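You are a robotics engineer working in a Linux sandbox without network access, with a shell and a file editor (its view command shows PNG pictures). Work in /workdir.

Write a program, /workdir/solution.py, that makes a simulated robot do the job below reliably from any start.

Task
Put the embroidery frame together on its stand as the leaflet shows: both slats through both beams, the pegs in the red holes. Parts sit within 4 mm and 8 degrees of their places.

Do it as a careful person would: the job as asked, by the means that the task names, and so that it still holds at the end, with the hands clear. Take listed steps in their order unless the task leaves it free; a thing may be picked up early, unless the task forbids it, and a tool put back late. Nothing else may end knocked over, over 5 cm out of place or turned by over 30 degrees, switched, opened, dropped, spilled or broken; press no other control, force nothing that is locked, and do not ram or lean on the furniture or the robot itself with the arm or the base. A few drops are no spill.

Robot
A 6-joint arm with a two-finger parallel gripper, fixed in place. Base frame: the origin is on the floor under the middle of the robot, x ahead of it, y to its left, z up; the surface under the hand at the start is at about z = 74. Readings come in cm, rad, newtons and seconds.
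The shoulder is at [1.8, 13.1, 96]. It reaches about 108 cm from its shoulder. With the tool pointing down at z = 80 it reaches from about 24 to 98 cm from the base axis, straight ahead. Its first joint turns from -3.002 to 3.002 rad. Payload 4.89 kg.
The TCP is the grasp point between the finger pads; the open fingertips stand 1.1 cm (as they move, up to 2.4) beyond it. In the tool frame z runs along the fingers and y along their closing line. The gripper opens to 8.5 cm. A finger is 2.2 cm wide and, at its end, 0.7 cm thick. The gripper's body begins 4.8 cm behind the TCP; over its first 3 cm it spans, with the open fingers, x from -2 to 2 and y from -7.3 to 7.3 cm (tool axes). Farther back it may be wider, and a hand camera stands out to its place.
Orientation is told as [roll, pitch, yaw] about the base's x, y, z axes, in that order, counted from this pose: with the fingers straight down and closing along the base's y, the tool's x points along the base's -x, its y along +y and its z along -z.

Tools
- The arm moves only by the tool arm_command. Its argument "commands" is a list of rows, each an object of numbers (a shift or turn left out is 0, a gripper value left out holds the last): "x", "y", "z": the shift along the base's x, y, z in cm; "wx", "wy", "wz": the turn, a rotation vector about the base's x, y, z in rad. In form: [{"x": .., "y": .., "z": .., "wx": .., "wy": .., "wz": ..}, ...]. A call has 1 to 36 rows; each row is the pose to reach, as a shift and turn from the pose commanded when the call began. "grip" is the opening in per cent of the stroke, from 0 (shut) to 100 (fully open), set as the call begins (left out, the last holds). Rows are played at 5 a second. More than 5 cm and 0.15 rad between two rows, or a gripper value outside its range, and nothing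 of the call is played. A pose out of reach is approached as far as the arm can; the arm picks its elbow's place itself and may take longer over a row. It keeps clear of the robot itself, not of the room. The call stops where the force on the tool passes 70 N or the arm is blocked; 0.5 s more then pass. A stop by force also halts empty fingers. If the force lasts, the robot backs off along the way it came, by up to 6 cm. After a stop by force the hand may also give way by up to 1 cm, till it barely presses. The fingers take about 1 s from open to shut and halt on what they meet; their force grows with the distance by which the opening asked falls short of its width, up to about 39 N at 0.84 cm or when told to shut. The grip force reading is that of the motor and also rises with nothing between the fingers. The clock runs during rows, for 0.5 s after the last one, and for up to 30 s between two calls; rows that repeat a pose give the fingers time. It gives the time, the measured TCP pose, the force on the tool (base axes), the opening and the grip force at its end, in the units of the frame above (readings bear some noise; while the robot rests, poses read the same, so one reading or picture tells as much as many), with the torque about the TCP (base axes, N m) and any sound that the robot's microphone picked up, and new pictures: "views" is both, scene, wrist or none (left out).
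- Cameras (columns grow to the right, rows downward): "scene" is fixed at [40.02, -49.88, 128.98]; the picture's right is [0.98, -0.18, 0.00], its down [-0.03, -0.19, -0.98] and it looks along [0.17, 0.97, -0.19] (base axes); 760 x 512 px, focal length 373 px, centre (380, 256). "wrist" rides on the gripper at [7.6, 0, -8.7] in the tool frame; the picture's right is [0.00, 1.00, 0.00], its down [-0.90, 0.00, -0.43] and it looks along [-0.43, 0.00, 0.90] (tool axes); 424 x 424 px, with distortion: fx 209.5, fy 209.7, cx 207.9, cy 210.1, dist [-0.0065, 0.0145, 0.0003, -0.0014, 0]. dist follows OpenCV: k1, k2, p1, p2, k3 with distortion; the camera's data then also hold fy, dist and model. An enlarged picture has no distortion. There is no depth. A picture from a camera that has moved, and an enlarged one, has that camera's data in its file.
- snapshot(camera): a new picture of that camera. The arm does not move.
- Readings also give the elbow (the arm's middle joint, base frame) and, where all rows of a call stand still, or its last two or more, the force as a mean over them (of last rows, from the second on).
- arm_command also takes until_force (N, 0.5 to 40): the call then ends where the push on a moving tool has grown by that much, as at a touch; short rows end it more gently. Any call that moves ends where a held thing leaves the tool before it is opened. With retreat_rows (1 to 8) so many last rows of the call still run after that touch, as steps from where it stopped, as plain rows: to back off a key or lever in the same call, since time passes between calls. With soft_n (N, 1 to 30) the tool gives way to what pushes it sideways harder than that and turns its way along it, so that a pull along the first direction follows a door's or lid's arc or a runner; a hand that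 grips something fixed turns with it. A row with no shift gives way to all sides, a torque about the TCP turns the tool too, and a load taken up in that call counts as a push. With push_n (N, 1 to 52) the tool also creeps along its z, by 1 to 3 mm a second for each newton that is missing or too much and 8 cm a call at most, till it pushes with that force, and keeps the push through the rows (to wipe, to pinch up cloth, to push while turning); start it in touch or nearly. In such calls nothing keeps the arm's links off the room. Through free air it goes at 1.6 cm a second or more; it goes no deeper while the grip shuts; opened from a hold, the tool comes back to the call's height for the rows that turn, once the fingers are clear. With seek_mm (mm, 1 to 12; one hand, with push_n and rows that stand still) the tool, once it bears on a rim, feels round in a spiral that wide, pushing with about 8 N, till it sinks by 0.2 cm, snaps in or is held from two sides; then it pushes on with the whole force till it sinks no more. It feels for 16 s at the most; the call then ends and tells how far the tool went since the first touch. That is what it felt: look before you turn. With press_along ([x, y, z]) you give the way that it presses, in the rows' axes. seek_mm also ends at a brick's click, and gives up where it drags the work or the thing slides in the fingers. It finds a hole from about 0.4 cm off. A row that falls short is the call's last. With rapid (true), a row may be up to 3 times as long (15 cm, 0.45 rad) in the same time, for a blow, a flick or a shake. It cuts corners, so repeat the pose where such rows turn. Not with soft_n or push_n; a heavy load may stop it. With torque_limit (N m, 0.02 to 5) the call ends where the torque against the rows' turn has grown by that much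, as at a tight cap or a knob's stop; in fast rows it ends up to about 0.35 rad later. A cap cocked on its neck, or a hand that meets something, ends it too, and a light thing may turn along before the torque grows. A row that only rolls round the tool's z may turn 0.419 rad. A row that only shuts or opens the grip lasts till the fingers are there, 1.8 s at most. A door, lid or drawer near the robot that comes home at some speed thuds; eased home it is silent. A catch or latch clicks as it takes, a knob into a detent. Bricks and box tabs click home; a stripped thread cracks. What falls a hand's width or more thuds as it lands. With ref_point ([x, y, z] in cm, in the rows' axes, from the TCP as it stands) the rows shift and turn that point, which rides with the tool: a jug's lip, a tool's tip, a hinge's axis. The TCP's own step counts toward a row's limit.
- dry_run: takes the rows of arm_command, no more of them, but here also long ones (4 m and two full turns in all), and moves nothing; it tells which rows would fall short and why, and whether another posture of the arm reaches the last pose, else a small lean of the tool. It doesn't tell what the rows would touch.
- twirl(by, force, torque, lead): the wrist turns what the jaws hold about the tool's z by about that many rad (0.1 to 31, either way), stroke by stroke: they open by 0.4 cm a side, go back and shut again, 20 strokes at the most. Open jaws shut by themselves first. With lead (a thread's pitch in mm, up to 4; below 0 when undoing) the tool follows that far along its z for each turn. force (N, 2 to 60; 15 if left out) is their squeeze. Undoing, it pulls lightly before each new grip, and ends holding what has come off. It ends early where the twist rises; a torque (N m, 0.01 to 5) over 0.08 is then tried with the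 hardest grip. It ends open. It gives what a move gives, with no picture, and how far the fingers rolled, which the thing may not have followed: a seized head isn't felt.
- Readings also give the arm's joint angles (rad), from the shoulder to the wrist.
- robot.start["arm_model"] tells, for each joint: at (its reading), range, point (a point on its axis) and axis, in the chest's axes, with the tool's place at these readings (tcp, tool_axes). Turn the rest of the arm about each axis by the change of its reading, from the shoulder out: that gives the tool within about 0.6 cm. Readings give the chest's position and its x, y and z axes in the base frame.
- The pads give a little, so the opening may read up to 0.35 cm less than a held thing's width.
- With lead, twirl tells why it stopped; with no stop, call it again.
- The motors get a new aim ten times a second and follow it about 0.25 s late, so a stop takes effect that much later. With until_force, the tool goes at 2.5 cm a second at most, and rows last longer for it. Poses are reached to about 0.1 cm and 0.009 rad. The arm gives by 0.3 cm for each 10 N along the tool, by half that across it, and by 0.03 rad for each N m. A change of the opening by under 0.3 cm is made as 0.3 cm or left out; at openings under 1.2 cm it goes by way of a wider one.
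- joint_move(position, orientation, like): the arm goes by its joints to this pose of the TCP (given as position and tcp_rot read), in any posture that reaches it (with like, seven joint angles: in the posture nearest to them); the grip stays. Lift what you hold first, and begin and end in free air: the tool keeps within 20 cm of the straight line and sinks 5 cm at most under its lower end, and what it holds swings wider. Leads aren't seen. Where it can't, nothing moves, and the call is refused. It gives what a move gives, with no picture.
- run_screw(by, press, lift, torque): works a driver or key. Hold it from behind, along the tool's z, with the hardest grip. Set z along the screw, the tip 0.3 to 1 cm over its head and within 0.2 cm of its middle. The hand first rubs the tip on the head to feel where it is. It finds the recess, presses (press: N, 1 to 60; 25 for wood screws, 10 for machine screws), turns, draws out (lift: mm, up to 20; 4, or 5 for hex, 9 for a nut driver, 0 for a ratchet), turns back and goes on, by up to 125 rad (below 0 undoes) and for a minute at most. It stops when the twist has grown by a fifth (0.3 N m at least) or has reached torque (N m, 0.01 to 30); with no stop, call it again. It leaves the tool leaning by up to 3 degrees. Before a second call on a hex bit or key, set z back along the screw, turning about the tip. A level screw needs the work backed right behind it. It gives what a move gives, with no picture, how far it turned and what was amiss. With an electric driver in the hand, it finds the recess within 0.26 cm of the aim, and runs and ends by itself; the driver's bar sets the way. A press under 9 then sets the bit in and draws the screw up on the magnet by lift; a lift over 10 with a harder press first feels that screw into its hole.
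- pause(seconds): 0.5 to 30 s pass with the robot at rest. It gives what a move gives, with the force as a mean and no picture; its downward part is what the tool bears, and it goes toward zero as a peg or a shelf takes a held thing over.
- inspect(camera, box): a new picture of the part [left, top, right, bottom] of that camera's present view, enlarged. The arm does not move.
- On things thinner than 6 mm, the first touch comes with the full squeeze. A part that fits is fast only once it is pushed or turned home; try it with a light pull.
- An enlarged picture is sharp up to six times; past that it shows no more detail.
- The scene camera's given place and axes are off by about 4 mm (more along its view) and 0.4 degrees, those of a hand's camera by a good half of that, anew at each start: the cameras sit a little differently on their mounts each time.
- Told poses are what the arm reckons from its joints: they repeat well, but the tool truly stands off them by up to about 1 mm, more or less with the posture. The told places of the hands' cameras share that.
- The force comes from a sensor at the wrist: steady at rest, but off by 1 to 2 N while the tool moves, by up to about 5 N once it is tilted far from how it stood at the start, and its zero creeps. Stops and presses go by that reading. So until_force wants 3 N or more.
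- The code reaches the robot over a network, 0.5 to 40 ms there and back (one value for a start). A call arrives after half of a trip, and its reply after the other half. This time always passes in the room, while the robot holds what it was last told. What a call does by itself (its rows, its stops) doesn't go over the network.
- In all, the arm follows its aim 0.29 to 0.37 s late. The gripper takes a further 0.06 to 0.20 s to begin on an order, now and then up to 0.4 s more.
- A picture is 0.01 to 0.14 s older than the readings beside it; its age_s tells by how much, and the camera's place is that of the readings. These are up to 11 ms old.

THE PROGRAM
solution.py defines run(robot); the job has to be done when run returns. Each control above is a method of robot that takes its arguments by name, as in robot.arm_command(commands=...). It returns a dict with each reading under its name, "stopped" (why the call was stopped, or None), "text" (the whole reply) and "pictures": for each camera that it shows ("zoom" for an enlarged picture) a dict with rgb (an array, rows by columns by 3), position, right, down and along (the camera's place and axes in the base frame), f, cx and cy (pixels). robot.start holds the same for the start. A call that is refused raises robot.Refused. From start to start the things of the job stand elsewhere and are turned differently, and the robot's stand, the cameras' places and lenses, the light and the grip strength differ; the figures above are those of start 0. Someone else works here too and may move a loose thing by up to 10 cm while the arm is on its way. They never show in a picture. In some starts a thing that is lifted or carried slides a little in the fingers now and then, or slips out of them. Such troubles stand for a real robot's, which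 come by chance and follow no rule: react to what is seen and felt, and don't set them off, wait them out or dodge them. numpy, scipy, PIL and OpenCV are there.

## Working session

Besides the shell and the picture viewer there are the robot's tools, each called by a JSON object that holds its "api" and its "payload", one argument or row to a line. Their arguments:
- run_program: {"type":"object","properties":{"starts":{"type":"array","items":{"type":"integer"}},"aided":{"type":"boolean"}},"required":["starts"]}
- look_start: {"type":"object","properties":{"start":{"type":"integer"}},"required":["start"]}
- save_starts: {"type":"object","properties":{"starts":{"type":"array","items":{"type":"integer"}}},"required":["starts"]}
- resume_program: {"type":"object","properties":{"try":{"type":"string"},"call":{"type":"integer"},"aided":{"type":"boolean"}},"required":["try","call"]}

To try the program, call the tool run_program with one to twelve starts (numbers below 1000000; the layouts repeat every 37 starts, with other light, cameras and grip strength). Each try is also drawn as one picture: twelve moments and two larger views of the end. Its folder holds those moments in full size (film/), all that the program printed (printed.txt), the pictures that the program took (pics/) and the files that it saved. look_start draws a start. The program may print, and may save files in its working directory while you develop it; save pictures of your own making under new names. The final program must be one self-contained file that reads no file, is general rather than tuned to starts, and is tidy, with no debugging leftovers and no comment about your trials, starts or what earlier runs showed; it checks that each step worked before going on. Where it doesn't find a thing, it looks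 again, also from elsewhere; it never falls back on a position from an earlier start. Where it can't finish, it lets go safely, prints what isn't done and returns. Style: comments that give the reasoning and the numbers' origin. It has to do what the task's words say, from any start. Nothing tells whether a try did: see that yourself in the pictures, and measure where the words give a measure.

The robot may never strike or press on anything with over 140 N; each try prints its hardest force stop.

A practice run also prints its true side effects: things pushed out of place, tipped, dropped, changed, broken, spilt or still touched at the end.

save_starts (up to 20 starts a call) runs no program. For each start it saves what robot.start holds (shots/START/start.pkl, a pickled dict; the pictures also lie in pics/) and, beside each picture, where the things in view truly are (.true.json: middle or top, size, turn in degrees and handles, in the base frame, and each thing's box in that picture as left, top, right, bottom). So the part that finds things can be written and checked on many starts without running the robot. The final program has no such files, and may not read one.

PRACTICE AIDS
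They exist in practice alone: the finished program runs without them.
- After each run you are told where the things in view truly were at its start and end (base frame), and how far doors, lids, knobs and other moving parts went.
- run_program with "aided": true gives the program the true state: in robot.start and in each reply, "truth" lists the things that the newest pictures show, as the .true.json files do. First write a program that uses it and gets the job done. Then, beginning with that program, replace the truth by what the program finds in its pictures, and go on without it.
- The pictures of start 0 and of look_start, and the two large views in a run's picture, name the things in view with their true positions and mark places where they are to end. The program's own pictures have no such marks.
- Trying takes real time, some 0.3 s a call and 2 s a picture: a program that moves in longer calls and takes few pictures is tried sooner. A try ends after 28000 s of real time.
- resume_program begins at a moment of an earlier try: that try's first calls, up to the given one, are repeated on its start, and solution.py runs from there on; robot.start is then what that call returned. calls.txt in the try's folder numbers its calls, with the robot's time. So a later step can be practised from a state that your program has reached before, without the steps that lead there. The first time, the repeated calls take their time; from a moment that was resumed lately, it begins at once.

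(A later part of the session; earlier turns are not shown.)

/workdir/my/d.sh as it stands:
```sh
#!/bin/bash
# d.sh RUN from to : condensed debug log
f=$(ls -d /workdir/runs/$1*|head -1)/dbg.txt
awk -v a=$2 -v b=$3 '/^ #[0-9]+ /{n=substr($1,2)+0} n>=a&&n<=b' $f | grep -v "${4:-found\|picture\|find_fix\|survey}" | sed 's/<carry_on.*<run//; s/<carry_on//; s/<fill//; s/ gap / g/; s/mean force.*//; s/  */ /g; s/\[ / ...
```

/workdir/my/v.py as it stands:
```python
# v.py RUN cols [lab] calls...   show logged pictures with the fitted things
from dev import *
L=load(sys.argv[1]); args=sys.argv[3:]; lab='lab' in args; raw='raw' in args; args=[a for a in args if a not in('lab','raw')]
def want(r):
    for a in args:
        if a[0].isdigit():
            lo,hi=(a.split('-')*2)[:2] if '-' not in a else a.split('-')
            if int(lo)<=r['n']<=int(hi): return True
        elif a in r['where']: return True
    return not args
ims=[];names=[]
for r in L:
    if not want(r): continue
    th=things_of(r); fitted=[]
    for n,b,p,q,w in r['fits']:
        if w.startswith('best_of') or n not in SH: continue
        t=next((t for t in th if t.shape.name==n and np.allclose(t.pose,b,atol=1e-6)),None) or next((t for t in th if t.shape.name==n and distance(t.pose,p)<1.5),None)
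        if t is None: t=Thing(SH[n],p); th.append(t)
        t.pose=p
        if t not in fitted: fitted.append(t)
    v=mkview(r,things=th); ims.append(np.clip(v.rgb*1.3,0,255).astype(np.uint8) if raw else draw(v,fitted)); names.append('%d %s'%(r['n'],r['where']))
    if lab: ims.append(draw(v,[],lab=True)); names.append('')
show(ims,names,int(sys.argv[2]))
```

{"api": "run_program", "payload": {
  "starts": [46,47,48,49,50,51,52,53,54,55,56,57]
}}

```text
start 46: the program ran to its end; ended at 943 s after 387 calls; force stops 0; side effects: none; picture: runs/023_start46/film.png
truly, at the start (base frame, cm): frame stand middle [57.2, 51.4, 76.6], turned 148.0 degrees; frame beam middle [37.8, 60.4, 75.6], turned -51.0 degrees; frame beam middle [37.5, 69.4, 75.6], turned -45.0 degrees; frame slat middle [70.4, 20.7, 76.3], turned -66.0 degrees; frame slat middle [77.7, 23.9, 76.3], turned -66.0 degrees; frame peg middle [40.7, 80.4, 74.7], turned -13.0 degrees; frame peg middle [39.4, 88.6, 74.7], turned -9.0 degrees; frame peg middle [52.9, 78.3, 74.7], turned 85.0 degrees; frame peg middle [27.2, 57.0, 74.7], turned -149.0 degrees; slat rest middle [74.1, 22.3, 74.9], turned -66.0 degrees
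truly, at the end (base frame, cm): frame stand middle [57.2, 51.4, 76.6], turned 148.0 degrees; frame beam middle [64.4, 47.0, 79.6], turned 148.0 degrees; frame beam middle [50.1, 56.0, 79.6], turned 148.0 degrees; frame slat middle [53.0, 44.7, 79.5], turned -32.0 degrees; frame slat middle [61.5, 58.3, 79.5], turned -32.0 degrees; frame peg middle [56.3, 61.5, 80.6], turned 62.0 degrees; frame peg middle [47.8, 48.0, 80.6], turned -108.0 degrees; frame peg middle [66.7, 55.0, 80.6], turned 37.0 degrees; frame peg middle [58.2, 41.4, 80.6], turned 47.0 degrees; frame leaflet middle [70.9, 82.2, 87.3], turned -45.0 degrees; slat rest middle [74.1, 22.3, 74.9], turned -66.0 degrees
#110 Looking again, for the slat was dropped on purpose.
#266 Looking again, for the peg was dropped on purpose.
#306 Looking again, for the peg was dropped on purpose.
#347 Looking again, for the peg is not where it was.
#387 The frame is put together.

start 47: the program ran to its end; ended at 900 s after 408 calls; force stops 0; side effects: none; picture: runs/023_start47/film.png
truly, at the start (base frame, cm): frame stand middle [62.4, 43.0, 76.6], turned -58.0 degrees; frame beam middle [47.1, 52.8, 75.6], turned -45.0 degrees; frame beam middle [43.4, 64.8, 75.6], turned 135.0 degrees; frame slat middle [85.7, 19.8, 76.3], turned -55.0 degrees; frame slat middle [92.3, 24.3, 76.3], turned -55.0 degrees; frame peg middle [22.0, 66.7, 74.7], turned 46.0 degrees; frame peg middle [29.7, 74.7, 74.7], turned 159.0 degrees; frame peg middle [32.7, 42.2, 74.7], turned -159.0 degrees; frame peg middle [47.3, 60.4, 74.7], turned 167.0 degrees; peg block middle [35.1, 66.2, 75.0], turned -45.0 degrees
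truly, at the end (base frame, cm): frame stand middle [62.4, 43.0, 76.6], turned -58.0 degrees; frame beam middle [57.8, 50.2, 79.6], turned -58.0 degrees; frame beam middle [66.9, 35.8, 79.6], turned 122.0 degrees; frame slat middle [55.5, 38.8, 79.5], turned -58.0 degrees; frame slat middle [69.1, 47.3, 79.5], turned -58.0 degrees; frame peg middle [58.8, 33.6, 80.6], turned 24.0 degrees; frame peg middle [65.8, 52.5, 80.6], turned -122.0 degrees; frame peg middle [52.2, 44.0, 80.6], turned -132.0 degrees; frame peg middle [72.4, 42.0, 80.6], turned 43.0 degrees; peg block middle [35.1, 66.2, 75.0], turned -45.0 degrees; frame leaflet middle [89.7, 64.4, 87.3], turned -49.0 degrees
#58 Looking again, for the beam was dropped on purpose.
#134 Looking again, for the slat slipped out of the fingers.
#169 Looking again, for the slat was dropped on purpose.
#206 Looking again, for the slat was dropped on purpose.
#298 Looking again, for the peg was dropped on purpose.
#350 Looking again, for the peg was dropped on purpose.
#408 The frame is put together.

start 48: the program ran to its end; ended at 4782 s after 1002 calls; force stops 0; side effects: none; picture: runs/023_start48/film.png
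truly, at the start (base frame, cm): frame stand middle [48.2, 42.9, 76.6], turned -38.0 degrees; frame beam middle [36.5, 55.6, 75.6], turned -41.0 degrees; frame beam middle [28.6, 59.0, 75.6], turned 132.0 degrees; frame slat middle [64.1, 10.0, 76.3], turned -53.0 degrees; frame slat middle [70.4, 14.9, 76.3], turned -53.0 degrees; frame peg middle [15.8, 59.0, 74.7], turned -7.0 degrees; frame peg middle [20.3, 80.5, 74.7], turned 16.0 degrees; frame peg middle [8.7, 64.2, 74.7], turned -40.0 degrees; frame peg middle [42.4, 69.7, 74.7], turned 101.0 degrees; slat rest middle [67.2, 12.4, 74.9], turned -53.0 degrees
truly, at the end (base frame, cm): frame stand middle [48.2, 42.9, 76.6], turned -37.0 degrees; frame beam middle [41.4, 48.0, 79.6], turned -38.0 degrees; frame beam middle [54.9, 37.7, 79.6], turned 143.0 degrees; frame slat middle [63.0, 21.2, 78.2], turned 143.0 degrees; frame slat middle [70.4, 14.9, 76.3], turned -53.0 degrees; frame peg middle [15.8, 59.0, 74.7], turned -7.0 degrees; frame peg middle [20.3, 80.5, 74.7], turned 16.0 degrees; frame peg middle [8.7, 64.2, 74.7], turned -40.0 degrees; frame peg middle [42.4, 69.7, 74.7], turned 101.0 degrees; slat rest middle [67.2, 12.4, 74.9], turned -53.0 degrees; frame leaflet middle [76.8, 66.5, 87.3], turned -32.0 degrees
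#39 Looking again, for the beam was dropped on purpose.
#71 Looking again, for the beam was dropped on purpose.
#132 Looking again, for the slat was dropped on purpose.
#224 Looking again, for no slat is to be had.
#396 Looking again, for no slat is to be had.
#478 Looking again, for no slat is to be had.
#578 Looking again, for no slat is to be had.
#624 Looking again, for no slat is to be had.
#730 Looking again, for no slat is to be had.
#806 Looking again, for no slat is to be had.
#896 Looking again, for no slat is to be had.
#1002 Looking again, for no slat is to be had.
#1002 Not done; still to be fitted: slat, slat, peg, peg, peg, peg.

start 49: the program ran to its end; ended at 1589 s after 738 calls; force stops 0; side effects: slate peg2 on the floor; picture: runs/023_start49/film.png
truly, at the start (base frame, cm): frame stand middle [64.3, 50.3, 76.6], turned -44.0 degrees; frame beam middle [54.6, 68.6, 75.6], turned -48.0 degrees; frame beam middle [31.0, 84.7, 75.6], turned -45.0 degrees; frame slat middle [82.7, 17.7, 76.3], turned -33.0 degrees; frame slat middle [87.1, 24.5, 76.3], turned -33.0 degrees; frame peg middle [49.4, 56.3, 74.7], turned -56.0 degrees; frame peg middle [42.5, 66.5, 74.7], turned -136.0 degrees; frame peg middle [56.0, 80.9, 74.7], turned 121.0 degrees; frame peg middle [40.7, 54.1, 74.7], turned -30.0 degrees
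truly, at the end (base frame, cm): frame stand middle [64.2, 50.4, 76.6], turned -44.0 degrees; frame beam middle [70.4, 44.5, 79.6], turned 136.0 degrees; frame beam middle [58.1, 56.2, 79.6], turned 136.0 degrees; frame slat middle [58.7, 44.6, 79.5], turned 137.0 degrees; frame slat middle [69.9, 56.0, 79.5], turned -43.0 degrees; frame peg middle [74.4, 51.8, 80.6], turned 36.0 degrees; frame peg middle [54.2, 48.8, 80.6], turned -157.0 degrees; frame peg middle [20.3, 15.8, 0.7], turned 62.0 degrees; frame peg middle [63.3, 40.3, 80.6], turned -93.0 degrees; slat rest middle [84.9, 21.1, 74.9], turned -33.0 degrees
#40 Looking again, for the beam was dropped on purpose.
#72 Looking again, for the beam was dropped on purpose.
#204 Looking again, for the peg was dropped on purpose.
#246 Looking again, for the peg is not where it was.
#313 Looking again, for the peg is not where it was.
#354 Looking again, for the peg was dropped on purpose.
#372 Looking again, for a slat does not sit in its place.
#568 Looking again, for no peg is to be had.
#610 Looking again, for no peg is to be had.
#654 Looking again, for no peg is to be had.
#696 Looking again, for no peg is to be had.
#738 Looking again, for no peg is to be had.
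#738 Not done; still to be fitted: peg.

start 50: the program ran to its end; ended at 1112 s after 496 calls; force stops 0; side effects: none; picture: runs/023_start50/film.png
truly, at the start (base frame, cm): frame stand middle [61.7, 46.8, 76.6], turned -45.0 degrees; frame beam middle [42.4, 56.5, 75.6], turned -46.0 degrees; frame beam middle [45.0, 73.6, 75.6], turned 135.0 degrees; frame slat middle [79.1, 15.9, 76.3], turned -42.0 degrees; frame slat middle [84.4, 21.8, 76.3], turned -42.0 degrees; frame peg middle [57.1, 75.7, 74.7], turned -1.0 degrees; frame peg middle [34.1, 57.4, 74.7], turned -143.0 degrees; frame peg middle [52.6, 59.1, 74.7], turned 103.0 degrees; frame peg middle [47.8, 87.2, 74.7], turned -98.0 degrees
truly, at the end (base frame, cm): frame stand middle [61.7, 46.8, 76.6], turned -45.0 degrees; frame beam middle [67.7, 40.7, 79.6], turned 134.0 degrees; frame beam middle [55.7, 52.8, 79.6], turned 134.0 degrees; frame slat middle [56.0, 41.1, 79.5], turned 135.0 degrees; frame slat middle [67.4, 52.3, 79.5], turned -45.0 degrees; frame peg middle [63.0, 56.7, 80.6], turned -103.0 degrees; frame peg middle [60.3, 36.7, 80.6], turned 44.0 degrees; frame peg middle [51.6, 45.5, 80.6], turned -157.0 degrees; frame peg middle [71.7, 47.9, 80.6], turned -3.0 degrees; frame leaflet middle [87.6, 68.8, 87.3], turned -44.0 degrees; slat rest middle [81.7, 18.8, 74.9], turned -42.0 degrees
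#30 Looking again, for the fingers met something above the beam.
#82 Looking again, for the beam was dropped on purpose.
#119 Looking again, for the beam was dropped on purpose.
#154 Looking again, for the beam was dropped on purpose.
#189 Looking again, for the beam was dropped on purpose.
#295 Looking again, for the slat slipped out of the fingers.
#411 Looking again, for the peg was dropped on purpose.
#496 The frame is put together.

start 51: the program ran to its end; ended at 1473 s after 683 calls; force stops 0; side effects: slate peg3 on the floor; picture: runs/023_start51/film.png
truly, at the start (base frame, cm): frame stand middle [59.8, 36.2, 76.6], turned -47.0 degrees; frame beam middle [45.0, 47.1, 75.6], turned 127.0 degrees; frame beam middle [42.0, 64.2, 75.6], turned 134.0 degrees; frame slat middle [74.4, 6.5, 76.3], turned -48.0 degrees; frame slat middle [80.3, 11.8, 76.3], turned -48.0 degrees; frame peg middle [20.8, 55.6, 74.7], turned -146.0 degrees; frame peg middle [56.0, 63.8, 74.7], turned 150.0 degrees; frame peg middle [28.5, 54.2, 74.7], turned -114.0 degrees; peg block middle [35.0, 66.2, 75.0], turned -45.0 degrees
truly, at the end (base frame, cm): frame stand middle [59.7, 36.3, 76.6], turned -46.0 degrees; frame beam middle [65.7, 30.2, 79.6], turned -47.0 degrees; frame beam middle [54.0, 42.5, 79.6], turned -47.0 degrees; frame slat middle [54.0, 30.9, 79.5], turned -47.0 degrees; frame slat middle [65.6, 41.9, 79.5], turned -46.0 degrees; frame peg middle [58.2, 26.4, 80.6], turned 29.0 degrees; frame peg middle [49.7, 35.4, 80.6], turned -139.0 degrees; peg block middle [35.0, 66.2, 75.0], turned -45.0 degrees
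#36 Looking again, for the beam was dropped on purpose.
#70 Looking again, for the beam was dropped on purpose.
#96 Looking again, for the beam was dropped on purpose.
#130 Looking again, for the beam was dropped on purpose.
#166 Looking again, for the slat was dropped on purpose.
#272 Looking again, for the slat does not go into its slot.
#293 Looking again, for a beam does not sit in its place.
#335 Looking again, for a beam does not sit in its place.
#375 Looking again, for a slat does not sit in its place.
#587 Looking again, for no peg is to be had.
#635 Looking again, for no peg is to be had.
#683 Looking again, for no peg is to be had.
#683 Not done; still to be fitted: peg.

start 52: the program ran to its end; ended at 888 s after 396 calls; force stops 0; side effects: none; picture: runs/023_start52/film.png
truly, at the start (base frame, cm): frame stand middle [48.6, 48.1, 76.6], turned -53.0 degrees; frame beam middle [34.2, 59.1, 75.6], turned -50.0 degrees; frame beam middle [29.9, 71.2, 75.6], turned 132.0 degrees; frame slat middle [76.1, 26.8, 76.3], turned -25.0 degrees; frame slat middle [79.5, 34.0, 76.3], turned -25.0 degrees; frame peg middle [13.1, 70.7, 74.7], turned -166.0 degrees; frame peg middle [56.8, 74.4, 74.7], turned 23.0 degrees; frame peg middle [24.0, 92.1, 74.7], turned -84.0 degrees; frame peg middle [18.6, 75.8, 74.7], turned 49.0 degrees; peg block middle [27.6, 78.0, 75.0], turned -45.0 degrees
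truly, at the end (base frame, cm): frame stand middle [48.6, 48.1, 76.6], turned -53.0 degrees; frame beam middle [53.7, 41.3, 79.6], turned -53.0 degrees; frame beam middle [43.4, 54.8, 79.6], turned 128.0 degrees; frame slat middle [54.8, 52.9, 79.5], turned -53.0 degrees; frame slat middle [42.2, 43.1, 79.5], turned 127.0 degrees; frame peg middle [51.0, 57.9, 80.6], turned 77.0 degrees; frame peg middle [58.5, 48.0, 80.6], turned 37.0 degrees; frame peg middle [45.9, 38.2, 80.6], turned 35.0 degrees; frame peg middle [38.4, 48.1, 80.6], turned 12.0 degrees; slat rest middle [77.8, 30.4, 74.9], turned -25.0 degrees; frame leaflet middle [78.4, 72.8, 87.3], turned -45.0 degrees
#54 Looking again, for the beam is not where it was.
#80 Looking again, for the beam was dropped on purpose.
#160 Looking again, for the slat was dropped on purpose.
#328 Looking again, for the peg was dropped on purpose.
#359 Looking again, for the peg was dropped on purpose.
#396 The frame is put together.

start 53: the program ran to its end; ended at 1266 s after 610 calls; force stops 0; side effects: none; picture: runs/023_start53/film.png
truly, at the start (base frame, cm): frame stand middle [63.2, 48.0, 76.6], turned -45.0 degrees; frame beam middle [53.3, 68.0, 75.6], turned -48.0 degrees; frame beam middle [49.0, 75.4, 75.6], turned -34.0 degrees; frame slat middle [89.7, 28.0, 76.3], turned -46.0 degrees; frame slat middle [95.5, 33.5, 76.3], turned -46.0 degrees; frame peg middle [44.2, 50.7, 74.7], turned 151.0 degrees; frame peg middle [39.2, 85.2, 74.7], turned -56.0 degrees; frame peg middle [30.7, 84.9, 74.7], turned 38.0 degrees; frame peg middle [25.4, 73.5, 74.7], turned 103.0 degrees
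truly, at the end (base frame, cm): frame stand middle [42.5, 63.1, 76.6], turned 23.0 degrees; frame beam middle [34.5, 59.9, 79.7], turned 23.0 degrees; frame beam middle [48.9, 66.6, 80.8], turned -155.0 degrees; frame slat middle [51.3, 72.4, 78.0], turned -55.0 degrees; frame slat middle [45.0, 56.0, 80.3], turned 25.0 degrees; frame peg middle [30.7, 58.5, 74.7], turned -179.0 degrees; frame peg middle [38.8, 85.7, 74.7], turned -57.0 degrees; frame peg middle [30.7, 84.9, 74.7], turned 38.0 degrees; frame peg middle [21.8, 81.5, 74.7], turned 111.0 degrees; peg block middle [34.7, 79.5, 75.0], turned -63.0 degrees; thread spool middle [69.1, 107.3, 76.8], turned -45.0 degrees; frame leaflet middle [86.6, 81.1, 87.3], turned -53.0 degrees; thread spool middle [61.8, 116.9, 76.8], turned -57.0 degrees
#36 Looking again, for the beam was dropped on purpose.
#62 Looking again, for the beam was dropped on purpose.
#92 Looking again, for the peg was dropped on purpose.
#140 Looking again, for the slat was dropped on purpose.
#201 Looking again, for the slat slipped out of the fingers.
#217 Looking again, for a beam does not sit in its place.
#257 Looking again, for a slat does not sit in its place.
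#405 Looking again, for no slat could be brought to hand.
#457 Looking again, for the slat was dropped on purpose.
#475 Looking again, for a beam does not sit in its place.
#515 Looking again, for a beam does not sit in its place.
#605 Looking again, for something lies in the slat's way.
#610 Not done; still to be fitted: slat, peg, peg, peg, peg.

start 54: the program ran to its end; ended at 1057 s after 460 calls; force stops 0; side effects: none; picture: runs/023_start54/film.png
truly, at the start (base frame, cm): frame stand middle [53.7, 37.5, 76.6], turned -44.0 degrees; frame beam middle [37.8, 48.6, 75.6], turned -30.0 degrees; frame beam middle [67.5, 52.2, 75.6], turned -139.0 degrees; frame slat middle [86.9, 20.2, 76.3], turned -37.0 degrees; frame slat middle [91.8, 26.6, 76.3], turned -37.0 degrees; frame peg middle [39.9, 68.7, 74.7], turned -32.0 degrees; frame peg middle [21.3, 53.7, 74.7], turned -145.0 degrees; frame peg middle [44.1, 66.5, 74.7], turned 131.0 degrees; frame peg middle [34.0, 58.3, 74.7], turned -152.0 degrees; peg block middle [31.8, 68.4, 75.0], turned -36.0 degrees
truly, at the end (base frame, cm): frame stand middle [53.7, 37.5, 76.6], turned -44.0 degrees; frame beam middle [47.7, 43.3, 79.6], turned 136.0 degrees; frame beam middle [59.9, 31.6, 79.6], turned -45.0 degrees; frame slat middle [48.1, 31.8, 79.5], turned 136.0 degrees; frame slat middle [59.4, 43.2, 79.5], turned 136.0 degrees; frame peg middle [54.9, 47.5, 80.6], turned 30.0 degrees; frame peg middle [52.5, 27.5, 80.6], turned 2.0 degrees; frame peg middle [63.8, 38.9, 80.6], turned 47.0 degrees; frame peg middle [43.6, 36.1, 80.6], turned -152.0 degrees; frame leaflet middle [78.1, 67.5, 87.3], turned -44.0 degrees; slat rest middle [89.4, 23.4, 74.9], turned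 -37.0 degrees
#108 Looking again, for the slat slipped out of the fingers.
#142 Looking again, for the slat has moved.
#168 Looking again, for the slat slipped out of the fingers.
#201 Looking again, for the slat was dropped on purpose.
#275 Looking again, for the peg slipped out of the fingers.
#331 Looking again, for the peg was dropped on purpose.
#363 Looking again, for the peg was dropped on purpose.
#442 Looking again, for the peg was dropped on purpose.
#460 The frame is put together.

start 55: the program ran to its end; ended at 1490 s after 761 calls; force stops 0; side effects: slate slat1 on the floor; picture: runs/023_start55/film.png
truly, at the start (base frame, cm): frame stand middle [56.2, 47.5, 76.6], turned -43.0 degrees; frame beam middle [44.8, 64.0, 75.6], turned -44.0 degrees; frame beam middle [32.3, 66.2, 75.6], turned -43.0 degrees; frame slat middle [76.7, 20.1, 76.3], turned -23.0 degrees; frame slat middle [79.8, 27.4, 76.3], turned -23.0 degrees; frame peg middle [16.7, 62.0, 74.7], turned 65.0 degrees; frame peg middle [14.1, 76.8, 74.7], turned 65.0 degrees; frame peg middle [48.2, 77.0, 74.7], turned 13.0 degrees; frame peg middle [29.8, 90.9, 74.7], turned 120.0 degrees
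truly, at the end (base frame, cm): frame stand middle [50.6, 55.6, 76.6], turned -61.0 degrees; frame beam middle [46.4, 62.9, 79.6], turned -61.0 degrees; frame beam middle [54.7, 48.2, 79.6], turned 119.0 degrees; frame slat middle [43.6, 51.7, 79.5], turned 120.0 degrees; frame slat middle [16.3, -26.9, 0.4], turned -123.0 degrees; frame peg middle [16.7, 62.0, 74.7], turned 65.0 degrees; frame peg middle [14.1, 76.8, 74.7], turned 65.0 degrees; frame peg middle [23.4, 81.6, 74.7], turned -46.0 degrees; frame peg middle [29.8, 90.9, 74.7], turned 120.0 degrees; slat rest middle [78.3, 23.8, 74.9], turned -23.0 degrees
#81 Looking again, for the slat was dropped on purpose.
#117 Looking again, for the slat was dropped on purpose.
#172 Looking again, for the slat was dropped on purpose.
#211 Looking again, for the slat was dropped on purpose.
#304 Looking again, for the slat was dropped on purpose.
#375 Looking again, for the slat does not go into its slot.
#501 Looking again, for no slat is to be had.
#553 Looking again, for no slat is to be had.
#605 Looking again, for no slat is to be had.
#658 Looking again, for no slat is to be had.
#709 Looking again, for no slat is to be had.
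#761 Looking again, for no slat is to be had.
#761 Not done; still to be fitted: slat, peg, peg, peg, peg.

start 56: the program ran to its end; ended at 1093 s after 485 calls; force stops 0; side effects: none; picture: runs/023_start56/film.png
truly, at the start (base frame, cm): frame stand middle [60.6, 50.3, 76.6], turned -46.0 degrees; frame beam middle [45.0, 63.2, 75.6], turned -55.0 degrees; frame beam middle [36.1, 64.8, 75.6], turned -45.0 degrees; frame slat middle [74.0, 16.5, 76.3], turned -39.0 degrees; frame slat middle [79.1, 22.8, 76.3], turned -39.0 degrees; frame peg middle [19.8, 80.9, 74.7], turned 98.0 degrees; frame peg middle [14.9, 73.2, 74.7], turned 120.0 degrees; frame peg middle [45.5, 80.4, 74.7], turned -164.0 degrees; frame peg middle [20.8, 57.2, 74.7], turned -137.0 degrees; slat rest middle [76.5, 19.7, 74.9], turned -39.0 degrees
truly, at the end (base frame, cm): frame stand middle [61.8, 48.8, 76.6], turned -49.0 degrees; frame beam middle [67.3, 42.4, 80.4], turned -50.0 degrees; frame beam middle [76.8, 31.9, 77.5], turned 133.0 degrees; frame slat middle [77.1, 43.4, 78.9], turned -48.0 degrees; frame slat middle [48.5, 74.5, 74.7], turned 136.0 degrees; frame peg middle [19.8, 80.9, 74.7], turned 98.0 degrees; frame peg middle [14.9, 73.2, 74.7], turned 120.0 degrees; frame peg middle [45.8, 80.4, 74.9], turned -159.0 degrees; frame peg middle [20.8, 57.2, 74.7], turned -137.0 degrees; slat rest middle [76.5, 19.7, 74.9], turned -39.0 degrees; frame leaflet middle [84.2, 70.7, 87.3], turned -45.0 degrees
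#58 Looking again, for the beam was dropped on purpose.
#91 Looking again, for the slat was dropped on purpose.
#169 Looking again, for the stand is not where it was.
#193 Looking again, for a beam does not sit in its place.
#227 Looking again, for the beam was dropped on purpose.
#245 Looking again, for a beam does not sit in its place.
#287 Looking again, for a beam does not sit in its place.
#329 Looking again, for a beam does not sit in its place.
#363 Looking again, for the beam was dropped on purpose.
#407 Looking again, for a beam does not sit in its place.
#449 Looking again, for a beam does not sit in its place.
#483 Looking again, for the beam was dropped on purpose.
#485 Not done; still to be fitted: beam, beam, slat, peg, peg, peg, peg.

start 57: the program ran to its end; ended at 1205 s after 533 calls; force stops 0; side effects: none; picture: runs/023_start57/film.png
truly, at the start (base frame, cm): frame stand middle [53.3, 54.1, 76.6], turned 134.0 degrees; frame beam middle [35.3, 65.7, 75.6], turned 131.0 degrees; frame beam middle [32.0, 73.5, 75.6], turned -44.0 degrees; frame slat middle [72.6, 25.6, 76.3], turned -44.0 degrees; frame slat middle [78.2, 31.4, 76.3], turned -44.0 degrees; frame peg middle [42.8, 86.3, 74.7], turned -128.0 degrees; frame peg middle [18.8, 70.9, 74.7], turned -26.0 degrees; frame peg middle [52.6, 77.4, 74.7], turned -128.0 degrees; frame peg middle [39.1, 89.1, 74.7], turned -22.0 degrees
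truly, at the end (base frame, cm): frame stand middle [59.2, 50.1, 76.6], turned 144.0 degrees; frame beam middle [66.3, 45.2, 79.6], turned -36.0 degrees; frame beam middle [52.4, 55.0, 79.6], turned 144.0 degrees; frame slat middle [54.7, 43.6, 79.5], turned 145.0 degrees; frame slat middle [64.0, 56.6, 79.5], turned 145.0 degrees; frame peg middle [59.0, 60.1, 80.6], turned -106.0 degrees; frame peg middle [49.7, 47.2, 80.6], turned -129.0 degrees; frame peg middle [59.7, 40.1, 80.6], turned 83.0 degrees; frame peg middle [69.1, 53.0, 80.6], turned 134.0 degrees; slat rest middle [75.4, 28.5, 74.9], turned -44.0 degrees; frame leaflet middle [72.6, 83.5, 87.3], turned -62.0 degrees
#87 Looking again, for the slat was dropped on purpose.
#118 Looking again, for the slat was dropped on purpose.
#144 Looking again, for the slat was dropped on purpose.
#175 Looking again, for the slat was dropped on purpose.
#240 Looking again, for the stand is not where it was.
#278 Looking again, for the slat was dropped on purpose.
#533 The frame is put together.
```

```bash
cd /workdir; my/d.sh 023_start53 170 262 "picture\|find_fix\|survey\|found\|travel<look" | grep -v "review.* t\[-\?0.\? -\?0.\?\]" | cut -c1-170 | head -80
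```

```text
 #170 t400 bring<thread_slat<advance r13 [30.32, 69.28, 81.29] g2.60 F[0.1, -0.1, 0.0] 
 fit measure slat q1.00 [39.26 60.36 79.6 ] y-45.07 t[0.09 -0.32] moved [0 0 0] [-0.38 0.08 0.01]
 #172 t401 bring<enter_slot<thread_slat r2 [30.32, 69.28, 81.29] g2.60 F[0.1, 0.0, -0.2] 
 #173 t402 bring<enter_slot<thread_slat r2 [30.37, 69.38, 81.17] g2.60 F[0.1, 0.0, 0.1] 
 #174 t406 bring<enter_slot<thread_slat r12 [32.11, 67.55, 81.23] g2.60 F[0.5, 0.3, 0.2] 
 fit measure slat q1.00 [41.07 58.65 79.57] y-45.04 t[0.26 0.38] moved [0. 0 0.03] [0.19 -0.17 0 ]
 #176 t412 bring<enter_slot<thread_slat r30 [42.3, 57.38, 81.24] g2.60 F[0.0, 0.2, 0.0] 
 #177 t414 bring<enter_slot<thread_slat r2 [42.28, 57.38, 81.24] g2.60 F[0.2, 0.2, 0.0] 
 #178 t417 bring<enter_slot<thread_slat r12 [44.08, 55.56, 81.24] g2.60 F[0.1, 0.3, -0.1] 
 fit measure slat q1.00 [53.04 46.66 79.58] y-44.99 t[0.27 0.05] moved [0. 0 0.04] [0.06 -0.18 0 ]
 #180 t420 bring<thread_slat<advance r14 [48.6, 51.01, 81.25] g2.60 F[0.4, 1.3, -0.3] 
 fit measure slat q1.00 [57.58 42.13 79.58] y-44.86 t[0.25 0.16] moved [0 0 -0.01] [0.11 0.02 0.02]
 #182 t422 bring<thread_slat<advance r2 [48.6, 51.01, 81.25] g2.60 F[0.6, 0.9, -0.2] 
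 #183 t423 release<advance r2 [48.6, 51.01, 81.25] g3.60 F[-0.1, 0.5, 0.0] 
 fit check_frame stand q0.89 [63.26 47.89 74. ] y45.02 t[0. 0] moved [0 0 0.] [0. 0 -0.09]
 fit check_frame stand q0.87 [63.27 47.89 74. ] y45.05 t[0. 0] moved [0.01 -0.01 0 ] [0 0 0.03]
 fit review beam q0.92 [69.31 41.88 79.51] y45.25 t[-0.04 -0.08] moved [0.01 -0.07 -0.04] [-0.08 0.04 0.19]
 fit review beam q0.94 [57.23 53.91 79.49] y45.18 t[-0.12 0.32] moved [-0.01 0.07 -0.06] [0.32 0.12 0.13]
 fit review slat q0.93 [57.58 42.14 79.44] y135.15 t[0.23 3.53] moved [-0.01 -0.01 -0.11] [3.53 -0.23 0.01]
 fit look_closely slat q1.00 [76.39 23.43 74.4 ] y-44.24 t[0 0] moved [0. 0 0] [0. 0 0]
 fit look_closely slat q1.00 [76.38 23.41 74.4 ] y-44.21 t[0. 0] moved [0. -0.02 0 ] [0 0 0.03]
== take slat at [76.38 23.41 74.4 ] y135.79 t[0 0] cost 2.8 along -12.4 fingers [0. 0 -1.] g4.2 goal [68.99 53.63 79.55] y-44.85 t[0. 0]
 #195 t452 travel<take<advance r15 [85.28, 14.73, 85.62] g8.48 F[0.1, 0.2, 0.0] 
 fit measure slat q1.00 [76.32 23.43 74.4 ] y135.82 t[0. 0] moved [0.05 0.03 0 ] [0 0 0.03]
 #197 t457 take<advance r20 [85.24, 14.75, 76.56] g4.24 F[0.4, 0.2, 0.3] 
 fit measure slat q1.00 [76.33 23.43 74.4 ] y135.79 t[0. 0] moved [-0.02 0 0 ] [0 0 -0.03]
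 #199 t459 close_on<take<advance r2 [85.24, 14.75, 76.58] g2.60 F[0.2, -0.2, 0.6] 
 in hand off [0.04 -0.02 -0.03] [0.17 -0.11 -0.1 ]
 #200 t464 rise<travel<thread_slat r23 [85.23, 14.78, 87.09] g2.60 F[0.1, 0.3, -1.8] 
 #201 t467 travel<thread_slat<advance r28 [78.64, 40.33, 87.04] g0.00 F[0.2, 0.2, 0.0] row 10: the held thing left the tool; the commanded pose is now the measured one
>>>> Looking again, for the slat slipped out of the fingers.
 fit check_frame stand q0.90 [63.3 47.86 74. ] y45.08 t[0 0] moved [-0.1 0.02 0 ] [0. 0 -0.02]
 fit check_frame stand q0.80 [63.26 47.91 74. ] y45.12 t[0 0] moved [0.01 0.05 0 ] [0. 0 0.04]
 fit review beam q0.91 [68.83 42.36 80.29] y42.10 t[-2.78 -1.47] moved [0. 0.59 0.74] [-1.39 2.82 -2.99]
 fit review beam q0.95 [57.33 54.01 79.7 ] y45.24 t[-0.25 -2.85] moved [0.14 0.06 0.15] [-2.85 0.25 0.13]
 fit check_frame stand q0.70 [63.28 47.88 74. ] y45.14 t[0. 0] moved [0 -0.03 0 ] [0. 0 0.02]
 fit review beam q0.91 [68.83 42.36 80.27] y42.10 t[-2.86 -1.45] moved [0 0.62 0.72] [-1.38 2.9 -3. ]
 fit review beam q0.94 [57.32 54.02 79.66] y45.18 t[-0.09 -3.05] moved [0.14 0.11 0.11] [-3.05 0.09 0.05]
>>>> Looking again, for a beam does not sit in its place.
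 fit check_frame stand q0.94 [63.26 47.85 74. ] y45.09 t[0. 0] moved [-0.11 0.04 0 ] [0. 0 0.12]
 fit check_frame stand q0.85 [63.25 47.9 74. ] y45.23 t[0. 0] moved [0.04 0.04 0 ] [0 0 0.14]
 fit review beam q0.92 [68.83 42.34 80.25] y42.12 t[-2.73 -1.54] moved [-0.02 0.57 0.7 ] [-1.46 2.77 -3.07]
 fit review beam q0.94 [57.31 54.01 79.63] y45.14 t[0. -3.] moved [0.15 0.07 0.08] [-3. 0 -0.09]
 fit look_closely beam q0.92 [68.84 42.35 80.21] y42.08 t[-2.97 -1.01] moved [0. -0.01 -0.01] [-0.4 -0.04 0 ]
 fit look_closely beam q0.89 [68.85 42.32 80.22] y42.09 t[-2.87 -1.92] moved [-0.02 -0.03 0.01] [-0.92 -0.1 0.01]
== take beam at [68.85 42.32 80.22] y42.09 t[-2.87 -1.92] cost 0.0 along 0.0 fingers [0. 0 -1.] g4.6 goal [69.25 41.95 79.55] y45.23 t[0. 0]
 #238 t545 travel<take<advance r31 [68.88, 42.45, 85.82] g8.53 F[-0.2, 0.4, -0.3] 
 fit measure beam q0.91 [68.79 42.38 80.22] y42.08 t[-2.87 -1.92] moved [0. 0.09 0 ] [0. 0 -0.01]
 #240 t548 take<advance r8 [68.81, 42.51, 82.34] g4.63 F[-0.2, 0.5, 0.4] 
 fit measure beam q0.93 [68.8 42.38 80.22] y42.04 t[-2.87 -1.93] moved [0. 0 0] [0. 0 -0.04]
 #242 t549 close_on<take<advance r2 [68.81, 42.5, 82.36] g3.00 F[0.6, 0.2, 1.0] 
 in hand off [0.02 0 -0.02] [0.08 0.01 -0.17]
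 #243 t551 bring<lay_beam<advance r4 [69.2, 41.94, 83.31] g3.00 F[-0.5, 1.6, -4.2] 
 fit measure beam q0.95 [69.21 41.97 81.21] y44.99 t[0.69 -0.61] moved [0.01 0.03 0.05] [-0.3 -0.7 -0.15]
 #245 t552 bring<lay_beam<advance r3 [69.17, 41.81, 83.95] g3.00 F[-0.1, -0.1, -3.3] 
 #246 t555 bring<lay_beam<advance r10 [69.26, 41.81, 82.95] g3.00 F[0.2, 0.2, -2.5] 
 #247 t557 lay_beam<advance r9 [69.53, 42.2, 82.94] g3.00 F[-0.2, 0.4, -3.1] row 8: TOUCH
 #248 t559 lay_beam<advance r8 [69.37, 41.99, 82.28] g3.00 F[-0.1, 0.3, -1.6] 
 #249 t562 bring<lay_beam<advance r12 [69.38, 42.01, 81.7] g3.00 F[-0.1, 0.6, -1.7] row 8: TOUCH
 #250 t563 release<advance r2 [69.39, 42.02, 81.71] g4.05 F[-0.4, 0.4, 0.0] 
 fit check_frame stand q0.86 [63.35 47.86 74. ] y45.20 t[0. 0] moved [0.04 -0.1 0 ] [0 0 -0.03]
 fit check_frame stand q0.82 [63.29 47.92 74. ] y45.23 t[0. 0] moved [0. 0.08 0 ] [0. 0 0.03]
 fit review beam q0.90 [69.41 41.98 79.64] y45.25 t[0.1 0.02] moved [0.09 -0.07 0.09] [0.02 -0.1 0.02]
 fit review beam q0.93 [57.26 53.87 79.66] y45.25 t[-0.24 0.27] moved [-0.02 0.02 0.11] [0.27 0.24 0.02]
 fit review slat q0.91 [57.46 42.45 79.52] y135.72 t[0.01 0.77] moved [0.3 -0.08 -0.03] [0.77 0 0.14]
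 fit check_frame stand q0.86 [63.31 47.89 74. ] y45.21 t[0. 0] moved [-0.01 -0.04 0 ] [0. 0 -0.02]
 fit review beam q0.89 [69.4 41.98 79.55] y45.26 t[-0.01 -0.16] moved [0.09 -0.03 0 ] [-0.16 0.01 0.05]
 fit review beam q0.93 [57.2 53.92 79.54] y45.12 t[0.12 0.76] moved [-0.02 0.14 -0.01] [0.76 -0.12 -0.09]
 fit review slat q0.94 [57.42 42.45 79.44] y135.72 t[0.03 1.67] moved [0.3 -0.06 -0.11] [1.67 -0.03 0.12]
 fit review slat q0.00 [69. 53.68 79.54] y135.98 t[-0.04 0 ] moved [0 0.02 -0.01] [0 0.04 0.38]
>>>> Looking again, for a slat does not sit in its place.
```

View /workdir/runs/023_start53/film.png

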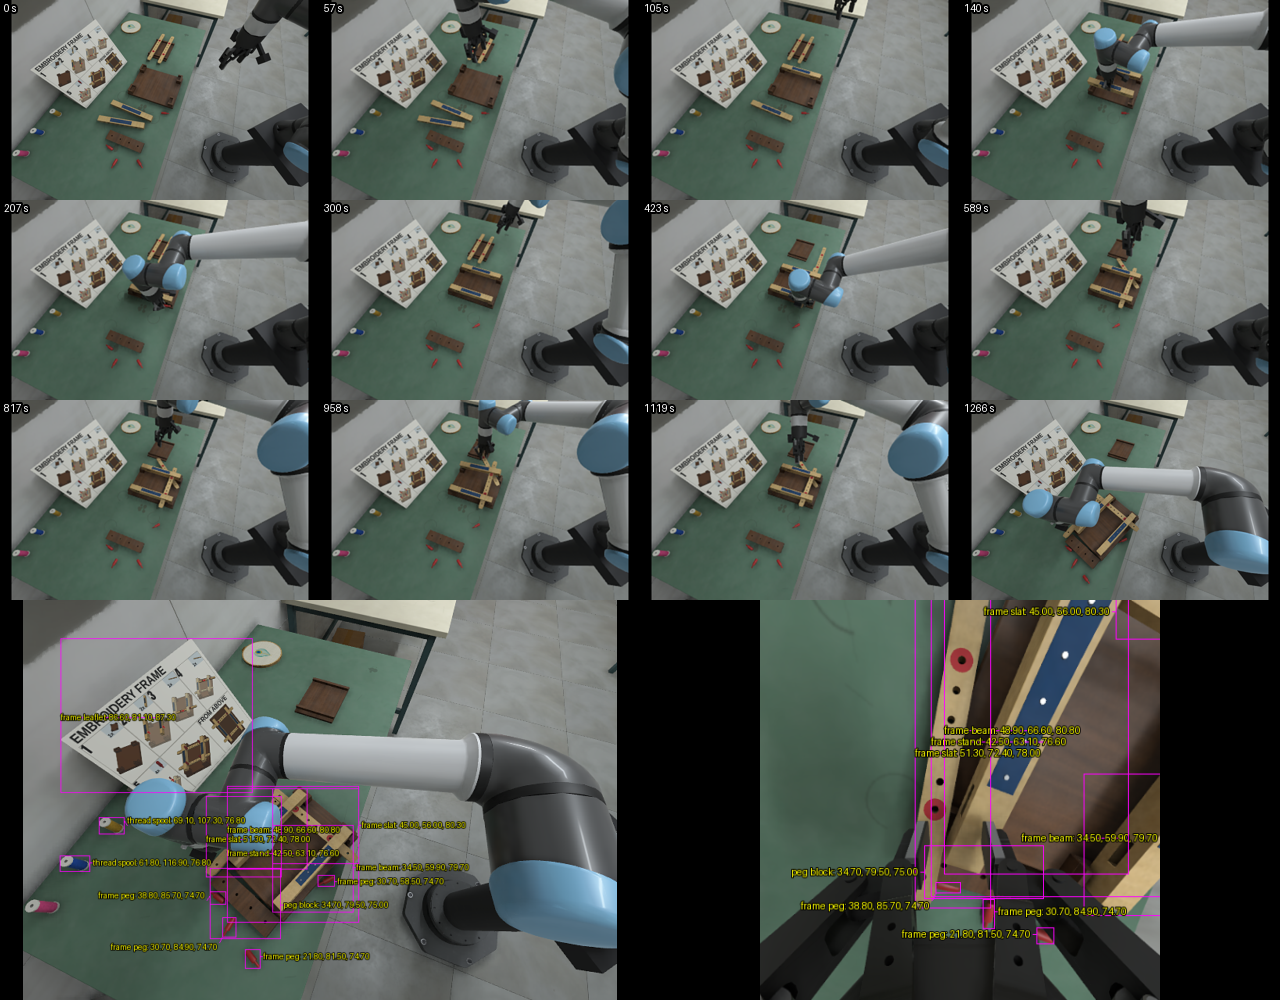

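```bash
cd /workdir; my/d.sh 023_start53 274 612 "picture\|find_fix\|survey\|found\|travel<look\|review\|check_frame\|rise<travel" | cut -c1-165 | awk '/look_closely slat/{n++; if(n>8&&n%4)next} {print}' | head -110
```

```text
 fit look_closely slat q0.98 [57.42 42.45 79.55] y-44.36 t[0 0] moved [0. 0.01 0 ] [0. 0 -0.02]
== take slat at [57.42 42.45 79.55] y-44.36 t[0 0] cost 2.1 along -12.4 fingers [0. 0 -1.] g4.2 goal [57.57 42.19 79.55] y-44.42 t[0. 0]
 #278 t632 travel<take<advance r20 [48.51, 51.09, 85.58] g8.53 F[-0.2, -0.3, 0.2] 
 fit measure slat q1.00 [57.45 42.43 79.55] y-44.28 t[0 0] moved [0.03 0.01 0 ] [0 0 0.08]
 #280 t636 take<advance r11 [48.54, 51.05, 81.04] g4.16 F[-0.2, -0.1, 0.5] 
 fit measure slat q0.99 [57.42 42.45 79.55] y-44.37 t[0. 0] moved [-0.03 -0.01 0 ] [0 0 -0.09]
 #282 t638 close_on<take<advance r2 [48.53, 51.05, 81.05] g2.60 F[0.0, 0.3, 0.8] 
 in hand off [-0.02 0.07 0.05] [-0.11 -0.17 0.01]
 #283 t639 bring<thread_slat<advance r2 [48.65, 50.8, 81.05] g2.60 F[0.8, 2.6, 0.2] 
 fit measure slat q1.00 [57.54 42.2 79.56] y-44.24 t[0.29 0.22] moved [-0.01 -0.01 0.01] [0.1 -0.29 0.08]
 #285 t640 bring<thread_slat<advance r2 [48.66, 50.78, 81.05] g2.60 F[1.9, 4.0, 0.2] 
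 #286 t641 release<advance r2 [48.63, 50.72, 81.05] g3.56 F[-0.1, 0.4, 0.2] 
 fit look_closely slat q0.90 [70.35 37.3 74.4 ] y0.37 t[0. 0] moved [0.12 -0.56 0 ] [0 0 1.81]
 fit look_closely slat q0.32 [70.36 37.3 74.4 ] y0.37 t[0. 0] moved [0. 0 0] [0 0 0]
 fit look_closely slat q0.94 [70.1 37.09 74.4 ] y0.91 t[0. 0] moved [-0.26 -0.2 0 ] [0. 0 0.54]
 fit look_closely slat q0.39 [70.09 37.09 74.4 ] y0.89 t[0. 0] moved [0 0 0] [0. 0 -0.01]
 fit look_closely slat q0.05 [92.19 28.23 74.4 ] y-45.97 t[0. 0] moved [0.54 0.38 0 ] [0 0 1.6]
 fit look_closely slat q0.05 [91.94 28.47 74.4 ] y-46.78 t[0. 0] moved [-0.35 -0.01 0 ] [0. 0 -0.81]
 fit look_closely slat q0.04 [91.83 28.57 74.4 ] y-46.62 t[0. 0] moved [-0.15 -0.01 0 ] [0 0 0.15]
 fit look_closely slat q0.02 [97.81 34.08 74.4 ] y-46.63 t[0. 0] moved [0 -0.08 0 ] [0 0 4.28]
 fit look_closely slat q0.58 [82.13 37.34 75.38] y0.49 t[-5.39 4.97] moved [0. 0.03 0.09] [0.02 0.45 0.02]
 fit look_closely slat q0.61 [82.14 37.31 75.37] y0.59 t[-6.36 4.91] moved [-0.01 0.01 0.1 ] [0.01 1.41 0.06]
 fit look_closely slat q0.57 [82.12 37.32 75.38] y0.53 t[-5.49 5.17] moved [-0.03 0.01 0.09] [0.02 0.57 0.09]
 fit look_closely slat q0.59 [82.12 37.33 75.35] y0.47 t[-5.96 5.19] moved [-0.02 0 0.07] [0.02 1.06 -0.06]
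 fit look_closely slat q0.61 [82.15 37.34 75.34] y0.55 t[-5.92 4.84] moved [0. 0.03 0.08] [-0.03 0.93 0.01]
>>>> Looking again, for no slat could be brought to hand.
 fit look_closely slat q0.59 [82.11 37.32 75.38] y0.52 t[-5.95 4.9 ] moved [-0.04 0.02 0.12] [-0.03 1.01 0.02]
== take slat at [69.77 37.18 76.36] y-179.60 t[4.91 -3.65] cost 2.1 along -6.0 fingers [0. 0 -1.] g4.2 goal [69. 53.64 79.55] y-44.17 t[0. 0]
 #450 t947 travel<take<advance r12 [75.85, 37.08, 85.98] g8.53 F[-0.1, 0.5, -0.5] 
 fit measure slat q0.99 [69.75 37.19 76.36] y-179.62 t[4.91 -3.65] moved [0.01 -0.02 0 ] [0 0 -0.02]
 #452 t952 take<advance r19 [75.84, 37.08, 77.34] g4.20 F[-0.1, 0.6, 0.1] 
 fit measure slat q0.99 [69.77 37.18 76.36] y-179.53 t[4.9 -3.65] moved [-0.01 0.02 0 ] [0 0 0.08]
 #454 t954 close_on<take<advance r2 [75.84, 37.08, 77.34] g2.60 F[-0.3, 0.6, 0.0] 
 in hand off [-0.03 -0.06 0.01] [-0.07 -0.09 -0.11]
== GREMLIN drops slat [69.8 37.23 84.32] y-179.59 t[5.31 -3.65]
>>>> Looking again, for the slat was dropped on purpose.
 #458 t962 let_go r2 [75.88, 37.13, 85.25] g4.20 F[0.1, 0.4, -0.5] 
 #459 t964 rise<let_go r3 [75.85, 37.11, 85.92] g4.20 F[0.2, 0.5, -0.3] 
>>>> Looking again, for a beam does not sit in its place.
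 fit look_closely beam q0.91 [69.34 42.2 80.21] y46.17 t[2.77 -0.34] moved [0 0 -0.01] [-0.12 -0.06 0 ]
 fit look_closely beam q0.91 [69.32 42.19 80.19] y46.17 t[2.88 -0.1 ] moved [-0.02 0.01 -0.03] [0.24 -0.11 -0.01]
== take beam at [69.32 42.19 80.19] y46.17 t[2.88 -0.1 ] cost 0.0 along 0.0 fingers [0. 0 -1.] g4.6 goal [69.25 41.95 79.55] y45.20 t[0. 0]
 #496 t1046 travel<take<advance r31 [69.31, 41.96, 85.61] g8.53 F[0.0, 0.5, 0.0] 
 fit measure beam q0.92 [69.26 42.22 80.18] y46.12 t[2.88 -0.1 ] moved [-0.02 0.07 0 ] [0. 0 -0.05]
 #498 t1048 take<advance r8 [69.22, 42.05, 82.31] g4.63 F[0.1, 0.2, 0.1] 
 fit measure beam q0.92 [69.25 42.25 80.19] y46.08 t[2.88 -0.1 ] moved [0.01 0.03 0 ] [0. 0 -0.04]
 #500 t1050 close_on<take<advance r2 [69.22, 42.06, 82.33] g3.00 F[-0.1, 0.7, 0.3] 
 in hand off [0.06 0.12 -0.02] [0.12 -0.07 -0.31]
 #501 t1052 bring<lay_beam<advance r4 [69.31, 41.75, 83.21] g3.00 F[0.5, 0.7, -3.1] 
 fit measure beam q0.99 [69.35 41.8 81.14] y45.37 t[0.27 -0.53] moved [0. -0.09 0.08] [-0.24 -0.03 -0.02]
 #503 t1053 bring<lay_beam<advance r3 [69.14, 41.68, 83.81] g3.00 F[0.2, 0.8, -3.7] 
 #504 t1056 bring<lay_beam<advance r10 [69.13, 41.69, 82.97] g3.00 F[0.0, 0.2, -1.7] 
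 #505 t1058 lay_beam<advance r9 [69.52, 42.12, 82.91] g3.00 F[-0.5, -0.4, -2.0] row 8: TOUCH
 #506 t1060 lay_beam<advance r8 [69.38, 41.92, 82.26] g3.00 F[-0.1, 0.0, -1.6] 
 #507 t1062 bring<lay_beam<advance r12 [69.34, 41.87, 81.7] g3.00 F[1.1, 0.3, -0.5] row 7: TOUCH
 #508 t1063 release<advance r2 [69.38, 41.99, 81.72] g4.05 F[-0.1, 0.5, 0.1] 
>>>> Looking again, for a beam does not sit in its place.
 fit look_closely beam q0.99 [57.11 53.74 80.22] y44.64 t[-2.51 1.2 ] moved [0. 0.01 0 ] [0.38 -0.21 0.01]
 fit look_closely beam q0.95 [57.1 53.73 80.19] y44.61 t[-2.63 1.67] moved [-0.01 0 -0.03] [0.47 0.11 -0.04]
== take beam at [57.1 53.73 80.19] y-135.39 t[2.63 -1.67] cost 0.0 along 0.0 fingers [0. 0 -1.] g4.6 goal [57.28 53.89 79.55] y-134.77 t[0. 0]
 #536 t1127 travel<take<advance r10 [57.22, 53.86, 85.8] g8.53 F[-0.3, 0.8, 0.0] 
 fit measure beam q0.96 [57.09 53.71 80.19] y-135.47 t[2.63 -1.67] moved [0.02 0.01 0 ] [0 0 -0.07]
 #538 t1129 take<advance r8 [57.23, 53.85, 82.33] g4.61 F[0.1, 0.5, -0.1] 
 fit measure beam q0.97 [57.09 53.71 80.19] y-135.39 t[2.63 -1.67] moved [0. 0 0] [0 0 0.08]
 #540 t1131 close_on<take<advance r2 [57.23, 53.85, 82.35] g3.00 F[0.6, 0.6, 0.0] 
 in hand off [0.09 0.07 -0.04] [0.21 0.07 -0.07]
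 #541 t1132 bring<lay_beam<advance r4 [57.28, 54.13, 83.24] g3.00 F[-0.1, 0.4, -3.4] 
 fit measure beam q0.92 [57.23 54.03 81.16] y-134.63 t[-0.03 -0.24] moved [0.01 -0.02 0.09] [0.06 0.07 -0.04]
 #543 t1134 bring<lay_beam<advance r3 [57.39, 54.22, 83.94] g3.00 F[-0.4, -0.3, -4.3] 
 #544 t1136 bring<lay_beam<advance r10 [57.4, 54.23, 82.96] g3.00 F[0.1, 0.5, -1.9] 
 #545 t1139 lay_beam<advance r9 [57.02, 53.81, 83.0] g3.00 F[0.0, 0.2, -2.5] row 8: TOUCH
 #546 t1141 lay_beam<advance r8 [57.19, 53.96, 82.31] g3.00 F[0.4, 0.5, -1.6] 
 #547 t1143 bring<lay_beam<advance r13 [57.22, 53.94, 81.7] g3.00 F[-0.1, 0.4, -1.4] row 8: TOUCH
 #548 t1144 release<advance r2 [57.22, 53.94, 81.71] g4.05 F[0.1, 0.4, 0.4] 
 fit look_closely slat q0.33 [83.34 37.42 75.29] y0.00 t[-1.06 0.37] moved [-0.98 0.07 -0.01] [0.66 9.52 1.87]
 fit look_closely slat on edge q0.36 [82.3 35.87 81.51] y5.38 t[-29.51 -7.58] moved [-0.18 0.04 1.35] [-3.95 6.09 -0.47]
 fit look_closely slat q1.00 [70.77 37.25 76.31] y0.69 t[-4.49 2.46] moved [0.3 0.06 -0.82] [0.29 -1.81 -0.28]
== take slat at [70.84 37.26 76.25] y-179.33 t[4.53 -3.91] cost 2.4 along -6.0 fingers [0. 0 -1.] g4.2 goal [69.02 53.69 79.55] y-44.39 t[0. 0]
 #596 t1235 travel<take<advance r12 [76.87, 37.24, 85.99] g8.53 F[-0.1, 0.6, -0.1] 
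 fit measure slat q0.99 [70.8 37.27 76.26] y-179.32 t[4.53 -3.91] moved [0.04 -0.01 0 ] [0. 0 0.01]
 #598 t1240 take<advance r19 [76.88, 37.23, 77.27] g4.16 F[0.2, 0.8, 0.1] 
 fit measure slat q0.99 [70.82 37.26 76.26] y-179.32 t[4.53 -3.91] moved [-0.02 0.01 0 ] [0 0 0.01]
 #600 t1242 close_on<take<advance r2 [76.88, 37.23, 77.29] g2.60 F[0.0, 0.7, 0.3] 
 in hand off [-0.04 -0.01 0 ] [-0.09 -0.06 -0.12]
 #602 t1252 travel<thread_slat<advance r22 [46.47, 75.93, 87.04] g2.60 F[6.6, 0.5, 0.7] 
 fit measure slat q0.98 [50.65 71.91 83.93] y-44.18 t[-16.59 0.26] moved [-0.17 0.03 -1.61] [0.48 16.64 -0.09]
 #604 t1254 bring<thread_slat<advance r14 [46.41, 76.19, 85.44] g2.60 F[4.5, 0.7, -0.7] row 6: TOUCH
 #605 t1255 bring<thread_slat<advance r11 [46.44, 76.31, 84.57] g2.60 F[4.0, 1.5, -1.5] row 5: TOUCH
>>>> Looking again, for something lies in the slat's way.
 #606 t1258 rise<let_go<run r12 [46.37, 76.25, 89.8] g2.60 F[-0.1, 0.5, -0.5] 
 #607 t1262 let_go<run<run r22 [46.36, 76.26, 84.82] g2.60 F[-0.2, 0.3, 1.3] row 12: TOUCH
 #608 t1263 let_go<run<run r12 [46.37, 76.25, 84.82] g2.60 F[0.4, 0.4, 0.9] row 2: TOUCH
 #609 t1264 release<let_go<run r2 [46.39, 76.24, 84.82] g3.60 F[-0.2, 0.7, -0.1] 
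 #610 t1266 rise<let_go<run r3 [46.4, 76.23, 85.71] g3.60 F[0.0, 0.7, -0.5] 
>>>> Not done; still to be fitted: slat, peg, peg, peg, peg.
```

```bash
cd /workdir; my/d.sh 023_start53 600 602 xxx | cut -c1-165; cd my; python v.py 023_start53 3 raw 215 217 252 254 595 597 599 603 449
```

```text
 #600 t1242 close_on<take<advance r2 [76.88, 37.23, 77.29] g2.60 F[0.0, 0.7, 0.3] 
 in hand off [-0.04 -0.01 0 ] [-0.09 -0.06 -0.12]
 #601 t1246 rise<travel<thread_slat r21 [76.89, 37.26, 87.2] g2.60 F[0.1, 0.8, -3.0] 
 #602 t1252 travel<thread_slat<advance r22 [46.47, 75.93, 87.04] g2.60 F[6.6, 0.5, 0.7] 
```

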